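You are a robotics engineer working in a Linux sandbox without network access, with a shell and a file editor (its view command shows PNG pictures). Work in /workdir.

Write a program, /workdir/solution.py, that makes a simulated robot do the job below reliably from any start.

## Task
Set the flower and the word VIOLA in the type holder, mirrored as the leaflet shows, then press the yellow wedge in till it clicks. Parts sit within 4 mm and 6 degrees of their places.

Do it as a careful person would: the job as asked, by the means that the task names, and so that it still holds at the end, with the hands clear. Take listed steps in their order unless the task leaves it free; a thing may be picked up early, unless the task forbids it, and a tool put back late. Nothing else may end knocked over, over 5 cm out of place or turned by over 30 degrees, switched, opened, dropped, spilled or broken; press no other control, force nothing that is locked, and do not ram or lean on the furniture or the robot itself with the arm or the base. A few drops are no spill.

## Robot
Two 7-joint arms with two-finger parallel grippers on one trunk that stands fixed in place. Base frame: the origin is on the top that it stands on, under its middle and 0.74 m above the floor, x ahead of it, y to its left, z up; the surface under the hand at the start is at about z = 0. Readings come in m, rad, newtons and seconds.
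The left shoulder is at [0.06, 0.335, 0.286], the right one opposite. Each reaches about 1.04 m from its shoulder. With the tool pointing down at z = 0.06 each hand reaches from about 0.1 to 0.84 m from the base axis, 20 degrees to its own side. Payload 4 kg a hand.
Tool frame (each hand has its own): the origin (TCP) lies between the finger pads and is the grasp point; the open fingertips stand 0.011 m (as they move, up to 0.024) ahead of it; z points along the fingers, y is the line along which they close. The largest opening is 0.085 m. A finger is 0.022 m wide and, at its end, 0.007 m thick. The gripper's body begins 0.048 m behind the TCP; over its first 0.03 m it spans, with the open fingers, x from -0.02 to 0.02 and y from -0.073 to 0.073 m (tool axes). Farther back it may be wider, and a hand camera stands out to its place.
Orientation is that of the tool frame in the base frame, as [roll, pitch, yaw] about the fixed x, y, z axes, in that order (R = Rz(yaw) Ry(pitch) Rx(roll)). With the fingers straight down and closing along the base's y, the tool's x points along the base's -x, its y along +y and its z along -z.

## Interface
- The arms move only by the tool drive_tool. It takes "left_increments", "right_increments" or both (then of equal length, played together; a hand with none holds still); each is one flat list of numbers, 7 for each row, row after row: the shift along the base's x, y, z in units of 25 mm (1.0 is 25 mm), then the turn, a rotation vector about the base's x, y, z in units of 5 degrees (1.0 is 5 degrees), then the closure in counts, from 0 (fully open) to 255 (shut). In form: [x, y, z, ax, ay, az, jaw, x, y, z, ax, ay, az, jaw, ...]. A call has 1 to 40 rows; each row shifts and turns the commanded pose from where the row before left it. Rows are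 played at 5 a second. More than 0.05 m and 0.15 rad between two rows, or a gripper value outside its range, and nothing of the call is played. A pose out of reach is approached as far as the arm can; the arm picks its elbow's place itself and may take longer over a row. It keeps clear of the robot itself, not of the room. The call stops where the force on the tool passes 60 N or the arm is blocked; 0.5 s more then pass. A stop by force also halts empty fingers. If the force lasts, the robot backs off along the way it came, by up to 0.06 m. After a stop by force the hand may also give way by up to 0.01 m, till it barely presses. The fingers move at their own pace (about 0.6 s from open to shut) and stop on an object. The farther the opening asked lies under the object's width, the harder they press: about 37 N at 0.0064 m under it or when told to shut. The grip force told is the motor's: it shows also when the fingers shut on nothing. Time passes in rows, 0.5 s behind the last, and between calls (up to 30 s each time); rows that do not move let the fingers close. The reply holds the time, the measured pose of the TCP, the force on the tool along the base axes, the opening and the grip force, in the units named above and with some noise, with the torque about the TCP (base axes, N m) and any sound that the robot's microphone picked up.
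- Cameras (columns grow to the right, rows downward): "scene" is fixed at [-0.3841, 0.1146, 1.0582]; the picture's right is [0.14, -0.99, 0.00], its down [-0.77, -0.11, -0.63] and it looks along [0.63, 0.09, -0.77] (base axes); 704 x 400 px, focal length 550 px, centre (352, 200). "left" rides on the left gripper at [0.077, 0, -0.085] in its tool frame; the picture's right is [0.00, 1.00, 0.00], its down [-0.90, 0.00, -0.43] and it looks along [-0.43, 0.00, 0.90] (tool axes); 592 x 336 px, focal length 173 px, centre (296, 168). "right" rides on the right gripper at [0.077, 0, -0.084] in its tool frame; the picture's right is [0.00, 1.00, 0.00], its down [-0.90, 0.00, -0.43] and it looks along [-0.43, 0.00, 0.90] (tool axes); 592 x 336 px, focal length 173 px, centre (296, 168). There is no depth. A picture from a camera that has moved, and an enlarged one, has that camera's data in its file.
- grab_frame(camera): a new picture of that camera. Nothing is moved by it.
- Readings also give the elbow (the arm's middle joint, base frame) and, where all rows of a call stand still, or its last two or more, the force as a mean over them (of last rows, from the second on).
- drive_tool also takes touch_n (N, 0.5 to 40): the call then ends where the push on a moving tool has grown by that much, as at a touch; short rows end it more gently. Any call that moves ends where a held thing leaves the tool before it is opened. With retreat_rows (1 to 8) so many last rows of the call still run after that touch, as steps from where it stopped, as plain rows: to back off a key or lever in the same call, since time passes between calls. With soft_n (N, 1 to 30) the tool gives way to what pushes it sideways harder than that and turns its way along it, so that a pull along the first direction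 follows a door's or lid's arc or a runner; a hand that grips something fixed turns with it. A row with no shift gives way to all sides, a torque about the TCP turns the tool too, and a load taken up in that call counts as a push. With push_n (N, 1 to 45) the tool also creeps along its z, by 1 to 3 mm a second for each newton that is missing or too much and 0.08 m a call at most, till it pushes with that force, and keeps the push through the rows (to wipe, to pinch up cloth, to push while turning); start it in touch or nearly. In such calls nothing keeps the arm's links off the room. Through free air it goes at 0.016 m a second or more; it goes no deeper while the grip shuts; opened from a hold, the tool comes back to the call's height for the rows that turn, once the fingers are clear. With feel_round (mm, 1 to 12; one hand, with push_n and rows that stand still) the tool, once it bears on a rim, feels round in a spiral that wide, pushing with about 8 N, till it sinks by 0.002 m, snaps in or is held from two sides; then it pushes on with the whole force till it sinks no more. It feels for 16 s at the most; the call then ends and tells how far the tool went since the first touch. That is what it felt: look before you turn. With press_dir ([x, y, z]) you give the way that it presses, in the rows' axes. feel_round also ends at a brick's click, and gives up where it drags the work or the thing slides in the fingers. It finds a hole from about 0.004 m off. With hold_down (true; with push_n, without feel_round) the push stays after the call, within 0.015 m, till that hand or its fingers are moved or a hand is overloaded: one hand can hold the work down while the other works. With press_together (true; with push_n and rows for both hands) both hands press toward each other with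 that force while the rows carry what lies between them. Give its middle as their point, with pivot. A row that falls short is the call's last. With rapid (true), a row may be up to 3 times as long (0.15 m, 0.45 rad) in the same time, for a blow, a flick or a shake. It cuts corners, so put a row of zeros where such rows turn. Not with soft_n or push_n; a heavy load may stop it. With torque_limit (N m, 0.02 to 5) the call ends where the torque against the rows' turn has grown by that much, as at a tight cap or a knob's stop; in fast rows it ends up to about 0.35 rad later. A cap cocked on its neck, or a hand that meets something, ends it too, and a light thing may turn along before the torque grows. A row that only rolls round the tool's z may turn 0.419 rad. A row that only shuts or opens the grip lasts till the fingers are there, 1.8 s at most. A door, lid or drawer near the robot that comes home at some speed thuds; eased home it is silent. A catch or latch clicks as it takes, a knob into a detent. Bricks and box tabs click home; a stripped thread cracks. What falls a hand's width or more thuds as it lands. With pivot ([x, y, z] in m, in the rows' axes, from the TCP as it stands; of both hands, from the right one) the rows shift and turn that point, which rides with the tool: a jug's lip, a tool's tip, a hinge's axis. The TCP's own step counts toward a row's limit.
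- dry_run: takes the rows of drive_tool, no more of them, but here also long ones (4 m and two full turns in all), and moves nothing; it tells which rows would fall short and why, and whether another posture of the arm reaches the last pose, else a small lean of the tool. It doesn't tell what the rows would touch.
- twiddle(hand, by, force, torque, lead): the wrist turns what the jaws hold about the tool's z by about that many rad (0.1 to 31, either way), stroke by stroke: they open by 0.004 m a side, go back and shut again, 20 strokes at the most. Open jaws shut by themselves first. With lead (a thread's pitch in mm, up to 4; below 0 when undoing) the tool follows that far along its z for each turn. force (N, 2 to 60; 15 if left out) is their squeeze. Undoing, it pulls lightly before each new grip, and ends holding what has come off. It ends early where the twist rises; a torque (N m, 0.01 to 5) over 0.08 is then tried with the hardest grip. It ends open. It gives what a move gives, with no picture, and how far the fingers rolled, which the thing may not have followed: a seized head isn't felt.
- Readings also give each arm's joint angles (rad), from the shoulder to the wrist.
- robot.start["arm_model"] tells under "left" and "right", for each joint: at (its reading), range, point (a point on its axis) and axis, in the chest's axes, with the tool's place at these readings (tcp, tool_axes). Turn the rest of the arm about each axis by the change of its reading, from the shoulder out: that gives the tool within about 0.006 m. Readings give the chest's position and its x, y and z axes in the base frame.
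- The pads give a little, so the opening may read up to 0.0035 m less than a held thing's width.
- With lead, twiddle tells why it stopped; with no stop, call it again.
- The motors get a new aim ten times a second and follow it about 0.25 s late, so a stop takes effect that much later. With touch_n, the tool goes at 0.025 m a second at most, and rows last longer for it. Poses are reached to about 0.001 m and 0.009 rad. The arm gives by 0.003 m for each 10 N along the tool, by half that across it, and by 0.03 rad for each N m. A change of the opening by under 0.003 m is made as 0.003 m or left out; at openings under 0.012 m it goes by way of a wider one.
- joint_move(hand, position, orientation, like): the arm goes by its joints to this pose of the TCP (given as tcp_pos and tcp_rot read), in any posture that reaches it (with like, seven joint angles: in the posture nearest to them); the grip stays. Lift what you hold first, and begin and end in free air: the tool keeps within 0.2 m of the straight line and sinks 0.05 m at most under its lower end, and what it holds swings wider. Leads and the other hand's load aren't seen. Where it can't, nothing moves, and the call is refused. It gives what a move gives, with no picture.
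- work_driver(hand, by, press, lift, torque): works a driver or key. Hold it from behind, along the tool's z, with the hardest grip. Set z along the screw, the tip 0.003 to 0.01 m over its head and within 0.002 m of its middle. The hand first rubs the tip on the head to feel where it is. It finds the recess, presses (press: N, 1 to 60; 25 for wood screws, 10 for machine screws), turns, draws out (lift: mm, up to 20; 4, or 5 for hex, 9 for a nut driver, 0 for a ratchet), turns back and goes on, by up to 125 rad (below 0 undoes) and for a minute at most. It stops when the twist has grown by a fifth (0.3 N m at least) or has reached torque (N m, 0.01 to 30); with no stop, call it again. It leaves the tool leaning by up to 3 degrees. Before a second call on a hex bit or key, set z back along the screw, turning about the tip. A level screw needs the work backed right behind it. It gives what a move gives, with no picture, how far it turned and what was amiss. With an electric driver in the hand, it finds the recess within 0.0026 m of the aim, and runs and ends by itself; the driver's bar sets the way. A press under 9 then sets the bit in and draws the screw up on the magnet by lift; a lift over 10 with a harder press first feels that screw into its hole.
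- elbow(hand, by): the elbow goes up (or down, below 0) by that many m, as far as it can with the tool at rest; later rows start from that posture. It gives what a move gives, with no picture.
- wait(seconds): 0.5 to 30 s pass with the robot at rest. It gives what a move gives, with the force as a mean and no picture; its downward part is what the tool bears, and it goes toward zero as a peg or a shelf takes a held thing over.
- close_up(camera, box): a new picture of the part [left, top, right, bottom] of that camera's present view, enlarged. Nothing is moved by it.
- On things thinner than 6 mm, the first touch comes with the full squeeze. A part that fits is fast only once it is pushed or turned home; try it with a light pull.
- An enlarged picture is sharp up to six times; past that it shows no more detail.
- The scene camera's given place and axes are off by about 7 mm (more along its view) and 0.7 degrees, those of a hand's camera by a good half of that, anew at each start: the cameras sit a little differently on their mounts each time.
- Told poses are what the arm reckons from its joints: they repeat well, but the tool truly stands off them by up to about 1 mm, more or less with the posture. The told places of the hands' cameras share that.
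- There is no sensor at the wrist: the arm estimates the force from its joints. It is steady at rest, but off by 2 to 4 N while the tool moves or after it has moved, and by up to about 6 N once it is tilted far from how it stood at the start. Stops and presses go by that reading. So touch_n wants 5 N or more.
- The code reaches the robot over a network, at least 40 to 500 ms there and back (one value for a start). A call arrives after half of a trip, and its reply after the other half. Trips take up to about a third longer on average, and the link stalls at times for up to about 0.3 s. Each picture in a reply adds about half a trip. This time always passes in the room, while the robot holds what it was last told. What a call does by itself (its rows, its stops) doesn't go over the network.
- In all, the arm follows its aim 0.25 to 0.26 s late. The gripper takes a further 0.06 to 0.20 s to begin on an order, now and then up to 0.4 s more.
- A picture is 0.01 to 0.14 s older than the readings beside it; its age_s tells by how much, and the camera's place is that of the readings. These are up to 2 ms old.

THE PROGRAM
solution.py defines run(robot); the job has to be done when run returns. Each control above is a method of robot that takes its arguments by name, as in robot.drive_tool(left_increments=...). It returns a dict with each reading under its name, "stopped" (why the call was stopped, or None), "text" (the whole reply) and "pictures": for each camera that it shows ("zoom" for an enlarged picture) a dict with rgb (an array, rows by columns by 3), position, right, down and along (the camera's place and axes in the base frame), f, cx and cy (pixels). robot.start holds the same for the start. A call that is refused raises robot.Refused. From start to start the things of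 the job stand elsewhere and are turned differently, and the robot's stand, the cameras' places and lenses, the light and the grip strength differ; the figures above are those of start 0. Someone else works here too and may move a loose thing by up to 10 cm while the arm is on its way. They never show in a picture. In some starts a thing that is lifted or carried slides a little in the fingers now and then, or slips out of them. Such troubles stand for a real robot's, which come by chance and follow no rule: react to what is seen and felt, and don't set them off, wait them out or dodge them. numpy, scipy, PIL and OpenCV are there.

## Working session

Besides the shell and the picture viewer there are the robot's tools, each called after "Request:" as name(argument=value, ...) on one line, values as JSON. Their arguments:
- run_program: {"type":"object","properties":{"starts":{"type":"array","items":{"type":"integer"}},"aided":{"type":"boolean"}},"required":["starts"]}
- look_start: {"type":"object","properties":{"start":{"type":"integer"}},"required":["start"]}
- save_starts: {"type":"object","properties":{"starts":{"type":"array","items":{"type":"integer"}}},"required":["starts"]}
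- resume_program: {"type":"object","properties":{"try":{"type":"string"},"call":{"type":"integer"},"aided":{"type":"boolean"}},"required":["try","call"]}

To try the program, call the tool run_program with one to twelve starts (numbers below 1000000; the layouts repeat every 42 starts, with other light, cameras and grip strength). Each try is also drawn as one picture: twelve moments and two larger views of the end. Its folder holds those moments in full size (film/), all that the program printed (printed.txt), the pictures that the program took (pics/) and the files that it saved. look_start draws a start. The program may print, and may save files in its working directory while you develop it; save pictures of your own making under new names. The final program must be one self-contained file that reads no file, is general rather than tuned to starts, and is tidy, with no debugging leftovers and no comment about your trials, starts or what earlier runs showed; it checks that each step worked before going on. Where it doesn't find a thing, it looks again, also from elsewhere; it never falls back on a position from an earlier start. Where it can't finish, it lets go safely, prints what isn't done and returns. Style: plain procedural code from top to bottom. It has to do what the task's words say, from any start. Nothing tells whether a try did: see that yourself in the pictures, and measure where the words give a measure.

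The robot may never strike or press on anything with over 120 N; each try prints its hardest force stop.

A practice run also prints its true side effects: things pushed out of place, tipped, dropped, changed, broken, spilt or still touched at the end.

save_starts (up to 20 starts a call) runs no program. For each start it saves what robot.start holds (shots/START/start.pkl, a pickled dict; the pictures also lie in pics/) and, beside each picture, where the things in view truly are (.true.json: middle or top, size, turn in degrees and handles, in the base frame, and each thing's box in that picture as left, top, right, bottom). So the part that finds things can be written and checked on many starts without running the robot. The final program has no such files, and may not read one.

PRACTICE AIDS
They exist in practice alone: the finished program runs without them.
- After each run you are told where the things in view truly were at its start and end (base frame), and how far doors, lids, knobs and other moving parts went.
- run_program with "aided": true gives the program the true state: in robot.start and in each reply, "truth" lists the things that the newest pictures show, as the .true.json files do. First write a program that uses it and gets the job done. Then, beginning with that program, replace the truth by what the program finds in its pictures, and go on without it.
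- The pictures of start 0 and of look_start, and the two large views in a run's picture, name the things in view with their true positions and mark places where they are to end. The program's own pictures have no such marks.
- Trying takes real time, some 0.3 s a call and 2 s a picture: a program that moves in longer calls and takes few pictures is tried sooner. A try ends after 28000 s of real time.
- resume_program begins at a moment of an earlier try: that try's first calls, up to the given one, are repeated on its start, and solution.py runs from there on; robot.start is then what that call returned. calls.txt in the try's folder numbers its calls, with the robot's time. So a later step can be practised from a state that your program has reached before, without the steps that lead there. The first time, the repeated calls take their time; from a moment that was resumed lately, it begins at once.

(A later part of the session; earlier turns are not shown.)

View /workdir/m.png

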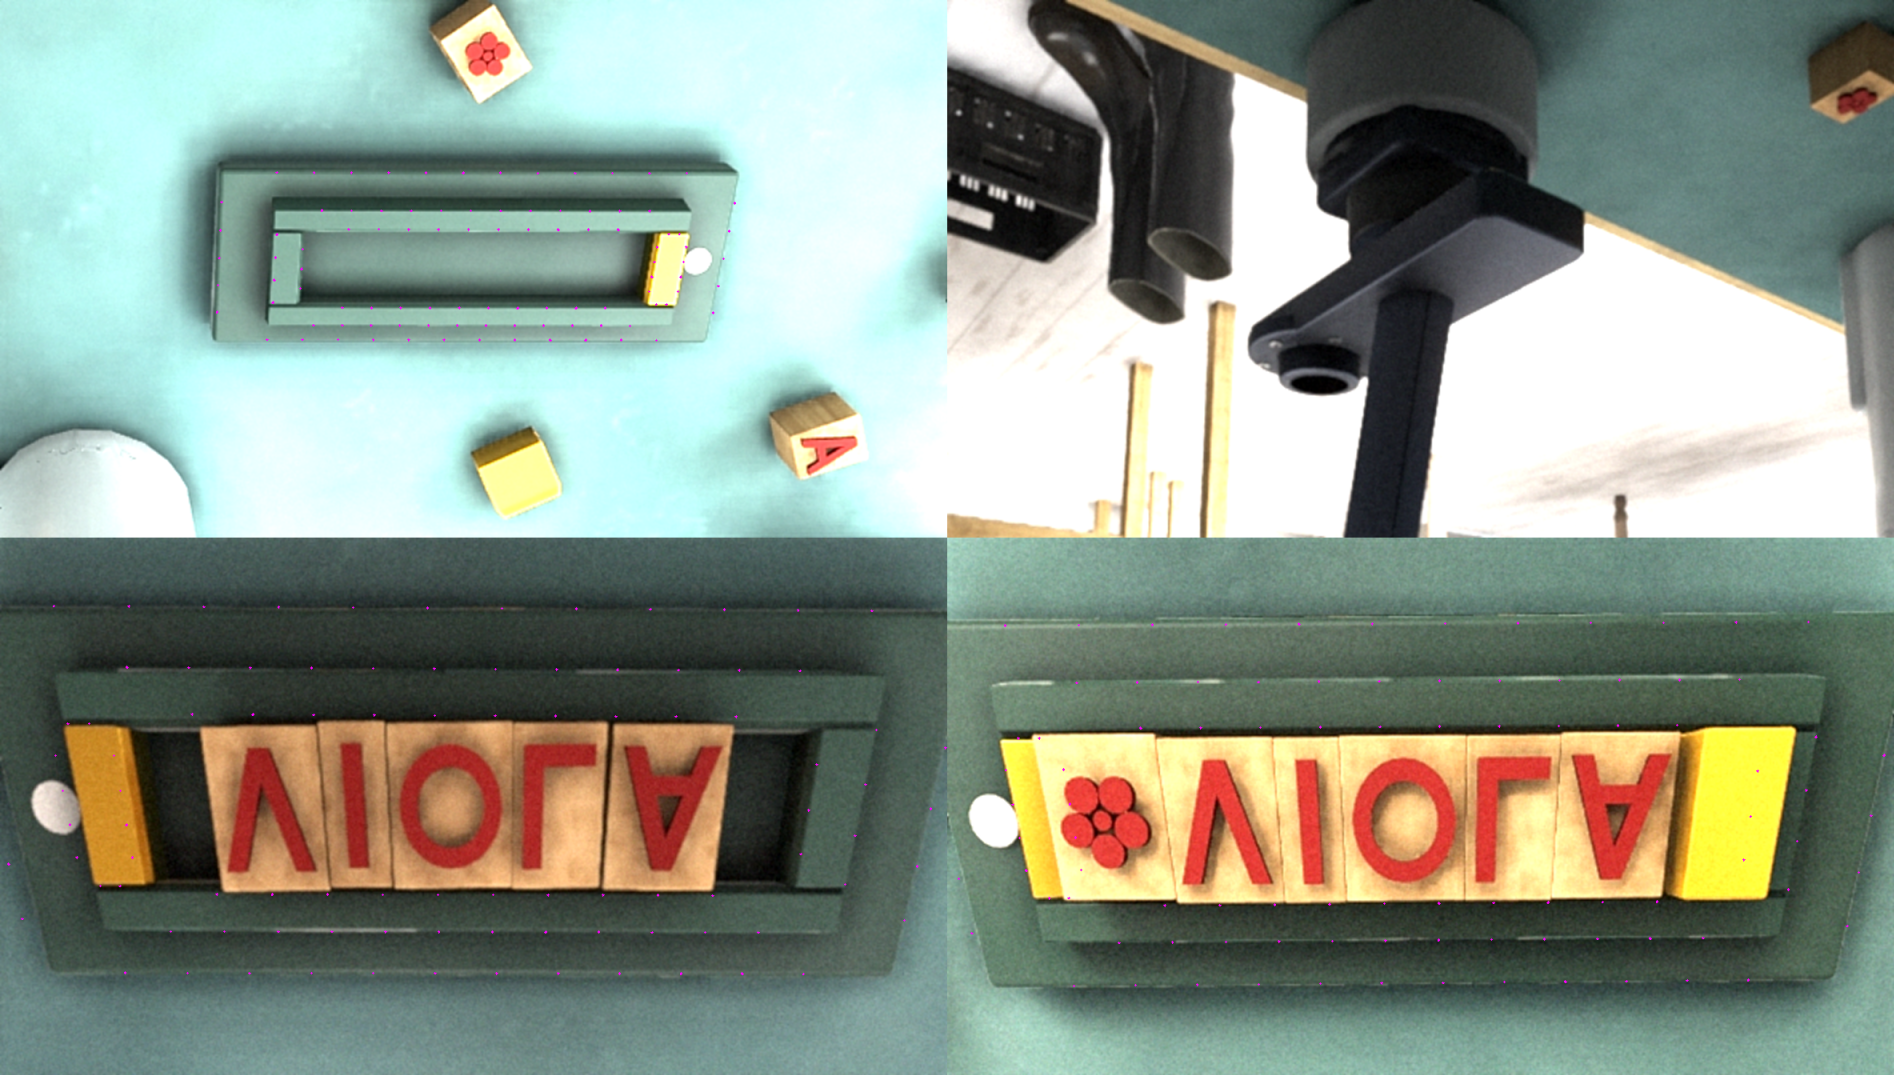

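```bash
cd /workdir && sed -n '/^def run/,$p' runs/010_start19/solution.py | tail -32; grep -n "" runs/010_start19/out.txt | sed -n 14,50p | cut -c1-230; tail -32 runs/012_start31/out.txt | cut -c1-260
```

```text
def run(robot):
    init(robot)
    T={t['name']:t for t in robot.start['truth']}
    H=T['type holder']; hy=H['yaw']; u=about(2,np.radians(hy))[:,0]; hc=np.r_[H['centre'][:2],0]
    h='right' if hc[1]<0 else 'left'; o='left' if h=='right' else 'right'
    try:
        jq(o,PARK); box(h,[160,182,432,336])
        edge=0.0667
        for n,(k,w) in enumerate(W.items()):
            t=T['flower block' if k=='flower' else f'letter {k} block']; b=np.r_[t['centre'][:2],0]; ub=about(2,np.radians(t['yaw']))[:,0]
            off=w/2-0.012; flip=0 if n%2 else 180
            g=b+ub*off
            print('==',k,file=OUT)
            go(h,down(g+[0,0,0.10],t['yaw']+flip)); jaws(h,100); tz(h)
            move(h,down(g+[0,0,0.0385],t['yaw']+flip),100,step=0.02); jaws(h,255); tz(h)
            move(h,down(g+[0,0,0.10],t['yaw']+flip),255)
            p=hc+u*(edge-w/2+off-0.003)
            go(h,down(p+[0,0,0.10],hy+flip)); move(h,down(p+[0,0,0.075],hy+flip),255); tz(h); zoom(h,hc,0.25)
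            move(h,down(p+[0,0,0.044],hy+flip),255,step=0.003,touch_n=6)
            q=pose(h)[:3,3]+[0,0,0.0007]; move(h,down(q,hy+flip),255)
            move(h,down(q+u*0.006,hy+flip),255,step=0.001,touch_n=5); tz(h)
            jaws(h,130); move(h,down(p+[0,0,0.10],hy+flip),130); tz(h)
            edge-=w
        t=T['yellow wedge']; b=np.r_[t['centre'][:2],0]
        go(h,view(b,0.15,t['yaw']+90,0)); zoom(h,b,0.08)
        go(h,view(hc,0.2,hy+90,0)); zoom(h,hc,0.22)
    finally: save()
14:== v
15:jmove right t 33.9 [0.1859 0.0675 0.1   ] err [-0.0001 -0.0004 -0.0006] [-0.004  0.001 -0.001] None [1.03, 0.564, -0.328, 1.894, 0.26, 0.73, 0.136] F [0.2, -0.8, 1.4] 0.0419 0.0 []
16:jaw 100 right t 35.0 [0.1858 0.0673 0.1004] err [0. 0. 0.] [0. 0. 0.] None [1.028, 0.56, -0.33, 1.894, 0.258, 0.73, 0.136] F [0.9, -0.8, 0.4] 0.0525 0.0 ["right joints allow a turn about the tool's z of: [4.189, -3.665]"]
17:move right t 36.5 [0.1859 0.0675 0.0385] err [-0.0008 -0.0002  0.0025] [ 0.006 -0.007  0.   ] None [1.082, 0.672, -0.264, 1.951, 0.325, 0.552, 0.073] F [-0.5, -2.4, 7.7] 0.0538 0.7 ["right joints allow a turn about the tool's z
18:jaw 255 right t 38.0 [0.1862 0.0674 0.0378] err [0. 0. 0.] [0. 0. 0.] None [1.077, 0.681, -0.267, 1.948, 0.325, 0.552, 0.08] F [-0.4, -0.1, 2.0] 0.0282 25.9 ["right joints allow a turn about the tool's z of: [4.189, -3.665]"]
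19:move right t 39.2 [0.1859 0.0675 0.1   ] err [-0.0005  0.0001  0.001 ] [ 0.004 -0.003  0.003] None [1.028, 0.557, -0.333, 1.899, 0.265, 0.724, 0.129] F [1.0, 0.1, -0.1] 0.0282 26.1 ["right joints allow a turn about the tool's z
20:jmove right t 47.3 [ 0.2374 -0.0497  0.1   ] err [0.0002 0.0002 0.0001] [ 0.    -0.001  0.002] None [1.038, 0.394, 0.047, 2.176, -0.035, 0.572, -2.377] F [-1.3, 0.1, -0.1] 0.0282 25.5 []
21:move right t 48.1 [ 0.2374 -0.0497  0.075 ] err [-0.0005 -0.0004 -0.0008] [-0.     0.002  0.002] None [1.035, 0.459, 0.044, 2.204, -0.044, 0.482, -2.368] F [0.1, -0.3, 2.8] 0.0282 25.6 ["right joints allow a turn about the tool
22:move right t 51.0 [ 0.2374 -0.0497  0.044 ] err [-0.0003 -0.0002  0.0094] [ 0.    -0.001  0.002] stopped in row 10 (right hand): the force on the tool changed by as much as was asked; the commanded pose now lies on the row's li
23:move right t 51.8 [ 0.2371 -0.0499  0.0541] err [0.0002 0.0001 0.0002] [-0.     0.002 -0.007] None [1.035, 0.513, 0.044, 2.22, -0.056, 0.41, -2.365] F [0.7, -0.3, 0.9] 0.0282 26.0 ["right joints allow a turn about the tool's z 
24:move right t 53.6 [ 0.2362 -0.044   0.0541] err [-0.0002 -0.      0.0002] [ 0.    -0.     0.002] None [1.049, 0.518, 0.045, 2.208, -0.056, 0.417, -2.37] F [1.7, -0.6, 0.9] 0.0282 26.2 ["right joints allow a turn about the tool'
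25:jaw 130 right t 55.0 [ 0.236  -0.044   0.0542] err [0. 0. 0.] [0. 0. 0.] None [1.047, 0.518, 0.045, 2.208, -0.056, 0.417, -2.37] F [1.1, -0.8, 1.1] 0.0419 0.0 ["right joints allow a turn about the tool's z of: [1.745, -6.283]"]
26:move right t 56.0 [ 0.2374 -0.0497  0.1   ] err [0.0001 0.0003 0.0003] [ 0.002 -0.     0.002] None [1.052, 0.393, 0.065, 2.178, -0.045, 0.571, -2.367] F [0.8, 0.7, -0.3] 0.0419 0.0 ["right joints allow a turn about the tool's z
27:== i
28:jmove right t 68.9 [ 0.3685 -0.118   0.1   ] err [-0.0003  0.      0.0001] [-0.  0.  0.] None [0.567, 0.463, -0.042, 2.044, 0.03, 0.635, 1.78] F [-0.3, -0.3, 0.9] 0.0419 0.0 []
29:jaw 100 right t 69.9 [ 0.3682 -0.1181  0.1001] err [0. 0. 0.] [0. 0. 0.] None [0.567, 0.463, -0.042, 2.044, 0.03, 0.635, 1.78] F [-0.2, -0.2, 0.9] 0.0518 0.0 ["right joints allow a turn about the tool's z of: [6.109, -2.443]"]
30:move right t 71.5 [ 0.3685 -0.118   0.0385] err [ 0.      0.0001 -0.0003] [-0.001  0.002  0.   ] None [0.569, 0.607, -0.04, 2.089, 0.051, 0.447, 1.761] F [0.8, -1.5, 2.6] 0.0518 0.1 ["right joints allow a turn about the tool's 
31:jaw 255 right t 73.2 [ 0.3686 -0.1178  0.0385] err [0. 0. 0.] [0. 0. 0.] None [0.569, 0.607, -0.04, 2.091, 0.051, 0.445, 1.761] F [0.9, -1.8, 1.9] 0.0282 25.8 ["right joints allow a turn about the tool's z of: [6.109, -2.443]"]
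32:move right t 74.4 [ 0.3685 -0.118   0.1   ] err [ 0.     -0.0003  0.0007] [-0.  0.  0.] None [0.548, 0.463, -0.066, 2.042, 0.049, 0.637, 1.761] F [1.0, -1.0, -0.8] 0.0282 25.5 ["right joints allow a turn about the tool's z of: 
33:jmove right t 78.1 [ 0.2406 -0.0704  0.1   ] err [-0.0001 -0.0006  0.    ] [-0.004 -0.002 -0.002] None [0.979, 0.37, 0.024, 2.224, -0.012, 0.548, 0.78] F [1.1, -0.2, 0.7] 0.0282 25.5 []
34:move right t 78.9 [ 0.2406 -0.0704  0.075 ] err [0.0001 0.     0.    ] [ 0.004  0.006 -0.002] None [0.958, 0.438, 0.009, 2.25, -0.023, 0.454, 0.796] F [0.8, 0.8, 1.7] 0.0282 26.2 ["right joints allow a turn about the tool's z o
35:move right t 81.5 [ 0.2406 -0.0704  0.044 ] err [0.0004 0.0004 0.0142] [0.002 0.002 0.   ] stopped in row 8 (right hand): the force on the tool changed by as much as was asked; the commanded pose now lies on the row's line, as 
36:move right t 82.3 [ 0.241  -0.07    0.0589] err [ 0.     -0.0002  0.0001] [-0.     0.002 -0.002] None [0.965, 0.482, 0.01, 2.262, -0.017, 0.398, 0.787] F [0.0, -0.7, 1.4] 0.0282 25.7 ["right joints allow a turn about the tool's
37:move right t 84.3 [ 0.2401 -0.0641  0.0589] err [0.     0.0007 0.0001] [-0.006 -0.005  0.007] None [0.997, 0.489, 0.023, 2.246, -0.007, 0.408, 0.764] F [0.0, -1.1, 1.0] 0.0282 26.1 ["right joints allow a turn about the tool's z
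38:jaw 130 right t 85.7 [ 0.2401 -0.0634  0.059 ] err [0. 0. 0.] [0. 0. 0.] None [0.997, 0.489, 0.021, 2.246, -0.009, 0.408, 0.764] F [0.5, -1.0, 0.9] 0.0419 0.1 ["right joints allow a turn about the tool's z of: [4.887, -3.491]"]
39:move right t 86.9 [ 0.2406 -0.0704  0.1   ] err [-0.0005 -0.0003  0.0003] [ 0.008 -0.004 -0.002] None [0.965, 0.365, 0.009, 2.232, -0.009, 0.536, 0.777] F [0.1, 0.6, -1.1] 0.0419 0.1 ["right joints allow a turn about the tool's
40:== o
41:jmove right t 96.4 [ 0.3321 -0.0645  0.1   ] err [-0.0002 -0.0002 -0.0003] [-0.     0.     0.005] None [0.794, 0.471, 0.035, 2.026, -0.026, 0.644, -2.136] F [0.0, -0.7, 0.5] 0.0419 0.1 []
42:jaw 100 right t 97.6 [ 0.3319 -0.0648  0.0997] err [0. 0. 0.] [0. 0. 0.] None [0.798, 0.471, 0.037, 2.026, -0.028, 0.644, -2.142] F [0.0, 0.4, 1.2] 0.0518 0.1 ["right joints allow a turn about the tool's z of: [2.094, -6.283]"]
43:move right t 99.2 [ 0.3321 -0.0645  0.0385] err [ 0.0004  0.0002 -0.0002] [-0.002  0.001  0.005] None [0.792, 0.613, 0.033, 2.072, -0.042, 0.461, -2.121] F [0.2, -1.9, 2.3] 0.0518 0.0 ["right joints allow a turn about the tool'
44:jaw 255 right t 100.4 [ 0.3324 -0.0643  0.0386] err [0. 0. 0.] [0. 0. 0.] None [0.794, 0.613, 0.033, 2.072, -0.042, 0.459, -2.121] F [0.3, -1.9, 2.1] 0.0282 25.9 ["right joints allow a turn about the tool's z of: [2.094, -6.283
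45:move right t 101.6 [ 0.3321 -0.0645  0.1   ] err [-0.0007 -0.0004  0.0006] [ 0.003 -0.003 -0.004] None [0.789, 0.466, 0.024, 2.032, -0.019, 0.641, -2.152] F [0.6, 0.1, 0.3] 0.0282 25.3 ["right joints allow a turn about the tool
46:jmove right t 103.0 [ 0.2425 -0.0823  0.1   ] err [0.0001 0.0001 0.0003] [ 0.004 -0.001  0.006] None [0.956, 0.354, 0.033, 2.253, -0.024, 0.531, -2.314] F [0.0, 1.0, 0.2] 0.0282 25.3 []
47:move right t 103.9 [ 0.2425 -0.0823  0.075 ] err [-0.0006 -0.0002 -0.0008] [-0.004  0.005 -0.003] None [0.955, 0.429, 0.031, 2.272, -0.035, 0.447, -2.313] F [0.0, -2.1, 1.8] 0.0282 26.5 ["right joints allow a turn about the too
48:move right t 106.7 [ 0.2425 -0.0823  0.044 ] err [0.0001 0.0002 0.0106] [-0.002 -0.006 -0.003] stopped in row 9 (right hand): the force on the tool changed by as much as was asked; the commanded pose now lies on the row's line,
49:move right t 107.5 [ 0.2426 -0.0821  0.0553] err [ 0.     -0.0004  0.0003] [ 0.003 -0.    -0.003] None [0.951, 0.48, 0.03, 2.297, -0.044, 0.363, -2.3] F [-0.5, -0.4, 0.7] 0.0282 26.0 ["right joints allow a turn about the tool's
50:move right t 109.5 [ 0.2417 -0.0762  0.0553] err [ 0.0004 -0.0002 -0.0001] [0.001 0.004 0.006] None [0.962, 0.489, 0.028, 2.278, -0.045, 0.377, -2.304] F [-1.8, -2.0, 0.2] 0.0282 25.6 ["right joints allow a turn about the tool'
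move right t 263.0 [ 0.39   -0.118   0.0685] err [0.0003 0.0002 0.0001] [-0.002  0.002  0.   ] None [0.543, 0.56, -0.035, 2.011, 0.035, 0.572, 0.969] F [0.5, -1.1, 0.7] 0.0367 0.1 []
move right t 264.4 [ 0.39   -0.118   0.0425] err [-0.0004  0.0004 -0.0004] [ 0.002 -0.004  0.   ] None [0.545, 0.618, -0.033, 2.037, 0.042, 0.483, 0.962] F [-0.2, -1.3, 1.2] 0.0367 0.2 []
jaw 255 right t 265.9 [ 0.39   -0.1174  0.0425] err [0. 0. 0.] [0. 0. 0.] None [0.545, 0.616, -0.033, 2.035, 0.042, 0.483, 0.962] F [-0.4, -1.4, 1.2] 0.0281 39.3 []
move right t 267.7 [ 0.39   -0.118   0.0935] err [ 0.0003 -0.0004  0.0007] [ 0.    -0.002  0.   ] None [0.531, 0.504, -0.049, 1.991, 0.04, 0.644, 0.965] F [-0.4, -2.9, 1.8] 0.0281 39.0 []
jmove right t 271.9 [0.2424 0.0816 0.1035] err [-0.0001 -0.0005 -0.0001] [-0.003  0.     0.   ] None [0.949, 0.607, -0.298, 1.777, 0.236, 0.796, -0.106] F [0.0, -0.6, 0.7] 0.0281 38.4 []
move right t 273.0 [0.2424 0.0816 0.0855] err [0.0003 0.0009 0.0004] [ 0.     0.002 -0.001] None [0.958, 0.637, -0.286, 1.792, 0.248, 0.747, -0.119] F [1.5, -0.1, -0.6] 0.0281 39.0 []
move right t 277.7 [0.2424 0.0816 0.0535] err [-0.0001  0.0006  0.0062] [ 0.006 -0.006  0.001] stopped in row 17 (right hand): the force on the tool changed by as much as was asked; the commanded pose now lies on the row's line, as far along as the tool got [0
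{'name': 'yellow wedge', 'centre': [0.241, 0.078, 0.032], 'size': [0.016, 0.028, 0.03], 'yaw': 72.0, 'tilt': 1, 'foot_top_z': [0.017, 0.048]}
jaw 145 right t 279.7 [0.2424 0.0808 0.0598] err [0. 0. 0.] [0. 0. 0.] None [0.974, 0.679, -0.264, 1.827, 0.272, 0.661, -0.14] F [2.7, 0.8, 0.1] 0.0367 0.1 []
move right t 281.0 [0.2424 0.0816 0.1035] err [-0.0001 -0.      0.0005] [-0.007  0.002  0.001] None [0.949, 0.607, -0.298, 1.773, 0.237, 0.803, -0.108] F [0.9, 0.1, -0.6] 0.0367 0.1 []
{'name': 'yellow wedge', 'centre': [0.241, 0.079, 0.032], 'size': [0.016, 0.028, 0.03], 'yaw': 72.0, 'tilt': 0, 'foot_top_z': [0.017, 0.047]}
jaw 255 right t 283.1 [0.2423 0.0816 0.1033] err [0. 0. 0.] [0. 0. 0.] None [0.951, 0.609, -0.298, 1.772, 0.237, 0.803, -0.108] F [0.9, 0.0, -0.6] 0.0 31.6 []
move right t 284.1 [0.2424 0.0816 0.0855] err [ 0.0001 -0.0001  0.0002] [ 0.005 -0.     0.   ] None [0.955, 0.634, -0.288, 1.801, 0.25, 0.737, -0.119] F [1.1, 1.4, 1.7] 0.0 31.8 []
move right t 287.0 [0.2424 0.0816 0.0585] err [0.     0.0003 0.0125] [-0.002 -0.005  0.001] stopped in row 10 (right hand): the force on the tool changed by as much as was asked; the commanded pose now lies on the row's line, as far along as the tool got [0.97
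6 {'name': 'yellow wedge', 'centre': [0.241, 0.079, 0.032], 'size': [0.016, 0.028, 0.03], 'yaw': 72.0, 'tilt': 0, 'foot_top_z': [0.017, 0.047]}
move right t 288.6 [0.2424 0.0816 0.0815] err [ 0.0002 -0.0005  0.    ] [0.002 0.006 0.   ] None [0.951, 0.644, -0.29, 1.799, 0.248, 0.733, -0.113] F [-0.1, -2.9, 0.7] 0.0 30.7 []
move right t 291.5 [0.2424 0.0816 0.0585] err [ 0.0002 -0.0001  0.0122] [0.    0.007 0.001] stopped in row 10 (right hand): the force on the tool changed by as much as was asked; the commanded pose now lies on the row's line, as far along as the tool got [0.95
12 {'name': 'yellow wedge', 'centre': [0.241, 0.079, 0.032], 'size': [0.016, 0.028, 0.03], 'yaw': 72.0, 'tilt': 0, 'foot_top_z': [0.017, 0.047]}
move right t 293.3 [0.2424 0.0816 0.0815] err [-0.0005 -0.001   0.    ] [-0.004 -0.005 -0.009] None [0.969, 0.642, -0.278, 1.801, 0.255, 0.733, -0.136] F [0.9, -1.0, 1.3] 0.0 31.2 []
move right t 296.8 [0.2424 0.0816 0.0585] err [-0.0003 -0.0004  0.0112] [ 0.001 -0.001 -0.001] stopped in row 12 (right hand): the force on the tool changed by as much as was asked; the commanded pose now lies on the row's line, as far along as the tool got [0
20 {'name': 'yellow wedge', 'centre': [0.241, 0.079, 0.031], 'size': [0.016, 0.028, 0.03], 'yaw': 72.0, 'tilt': 0, 'foot_top_z': [0.016, 0.046]}
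move right t 298.3 [0.2424 0.0816 0.0815] err [0.0002 0.001  0.0007] [ 0.003 -0.001 -0.001] None [0.96, 0.642, -0.284, 1.799, 0.255, 0.731, -0.124] F [2.6, -1.3, 0.3] 0.0 31.5 []
move right t 301.6 [0.2424 0.0816 0.0585] err [0.0001 0.0003 0.011 ] [ 0.    -0.002  0.001] None [0.967, 0.665, -0.274, 1.81, 0.264, 0.7, -0.131] F [-2.7, -5.3, 25.3] 0.0 29.2 []
30 {'name': 'yellow wedge', 'centre': [0.241, 0.079, 0.031], 'size': [0.016, 0.028, 0.03], 'yaw': 72.0, 'tilt': 0, 'foot_top_z': [0.016, 0.046]}
move right t 303.3 [0.2424 0.0816 0.0815] err [-0.0002 -0.0013 -0.0118] [ 0.001 -0.001 -0.001] None [0.965, 0.661, -0.276, 1.815, 0.264, 0.696, -0.131] F [0.9, 0.2, 0.5] 0.0 28.7 []
move right t 305.4 [0.2424 0.0816 0.0585] err [-0.0002 -0.0011  0.011 ] [-0.006  0.     0.   ] None [0.967, 0.667, -0.274, 1.808, 0.264, 0.709, -0.131] F [-2.2, -8.6, 23.5] 0.0 28.8 []
40 {'name': 'yellow wedge', 'centre': [0.241, 0.079, 0.031], 'size': [0.016, 0.028, 0.03], 'yaw': 72.0, 'tilt': 0, 'foot_top_z': [0.016, 0.046]}
move right t 307.0 [0.2424 0.0816 0.0815] err [ 0.0007  0.0021 -0.0119] [0.    0.    0.001] None [0.967, 0.668, -0.276, 1.801, 0.262, 0.709, -0.129] F [-0.3, -0.4, 0.5] 0.0 28.8 []
move right t 308.3 [0.2424 0.0816 0.1235] err [-0.0009 -0.0007  0.0007] [ 0.002 -0.     0.   ] None [0.941, 0.569, -0.312, 1.763, 0.223, 0.843, -0.098] F [0.8, -0.2, 1.8] 0.0 31.3 []
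jaw 0 right t 310.1 [0.2415 0.081  0.1238] err [0. 0. 0.] [0. 0. 0.] None [0.941, 0.571, -0.312, 1.761, 0.223, 0.845, -0.098] F [0.8, -0.1, 2.0] 0.0853 0.1 []
jmove right t 316.9 [ 0.2962 -0.0018  0.115 ] err [-0.      0.0005 -0.0003] [-0.001  0.002  0.001] None [0.951, 0.483, 0.012, 1.929, -0.009, 0.733, 1.892] F [1.1, -0.9, 0.5] 0.0853 0.0 []
jmove right t 322.3 [0.2441 0.0572 0.1381] err [0.0001 0.0003 0.    ] [-0.006 -0.002 -0.001] None [0.977, 0.73, -0.789, 1.815, 1.018, 1.306, 0.578] F [-0.5, -1.6, 1.8] 0.0853 0.1 []
```

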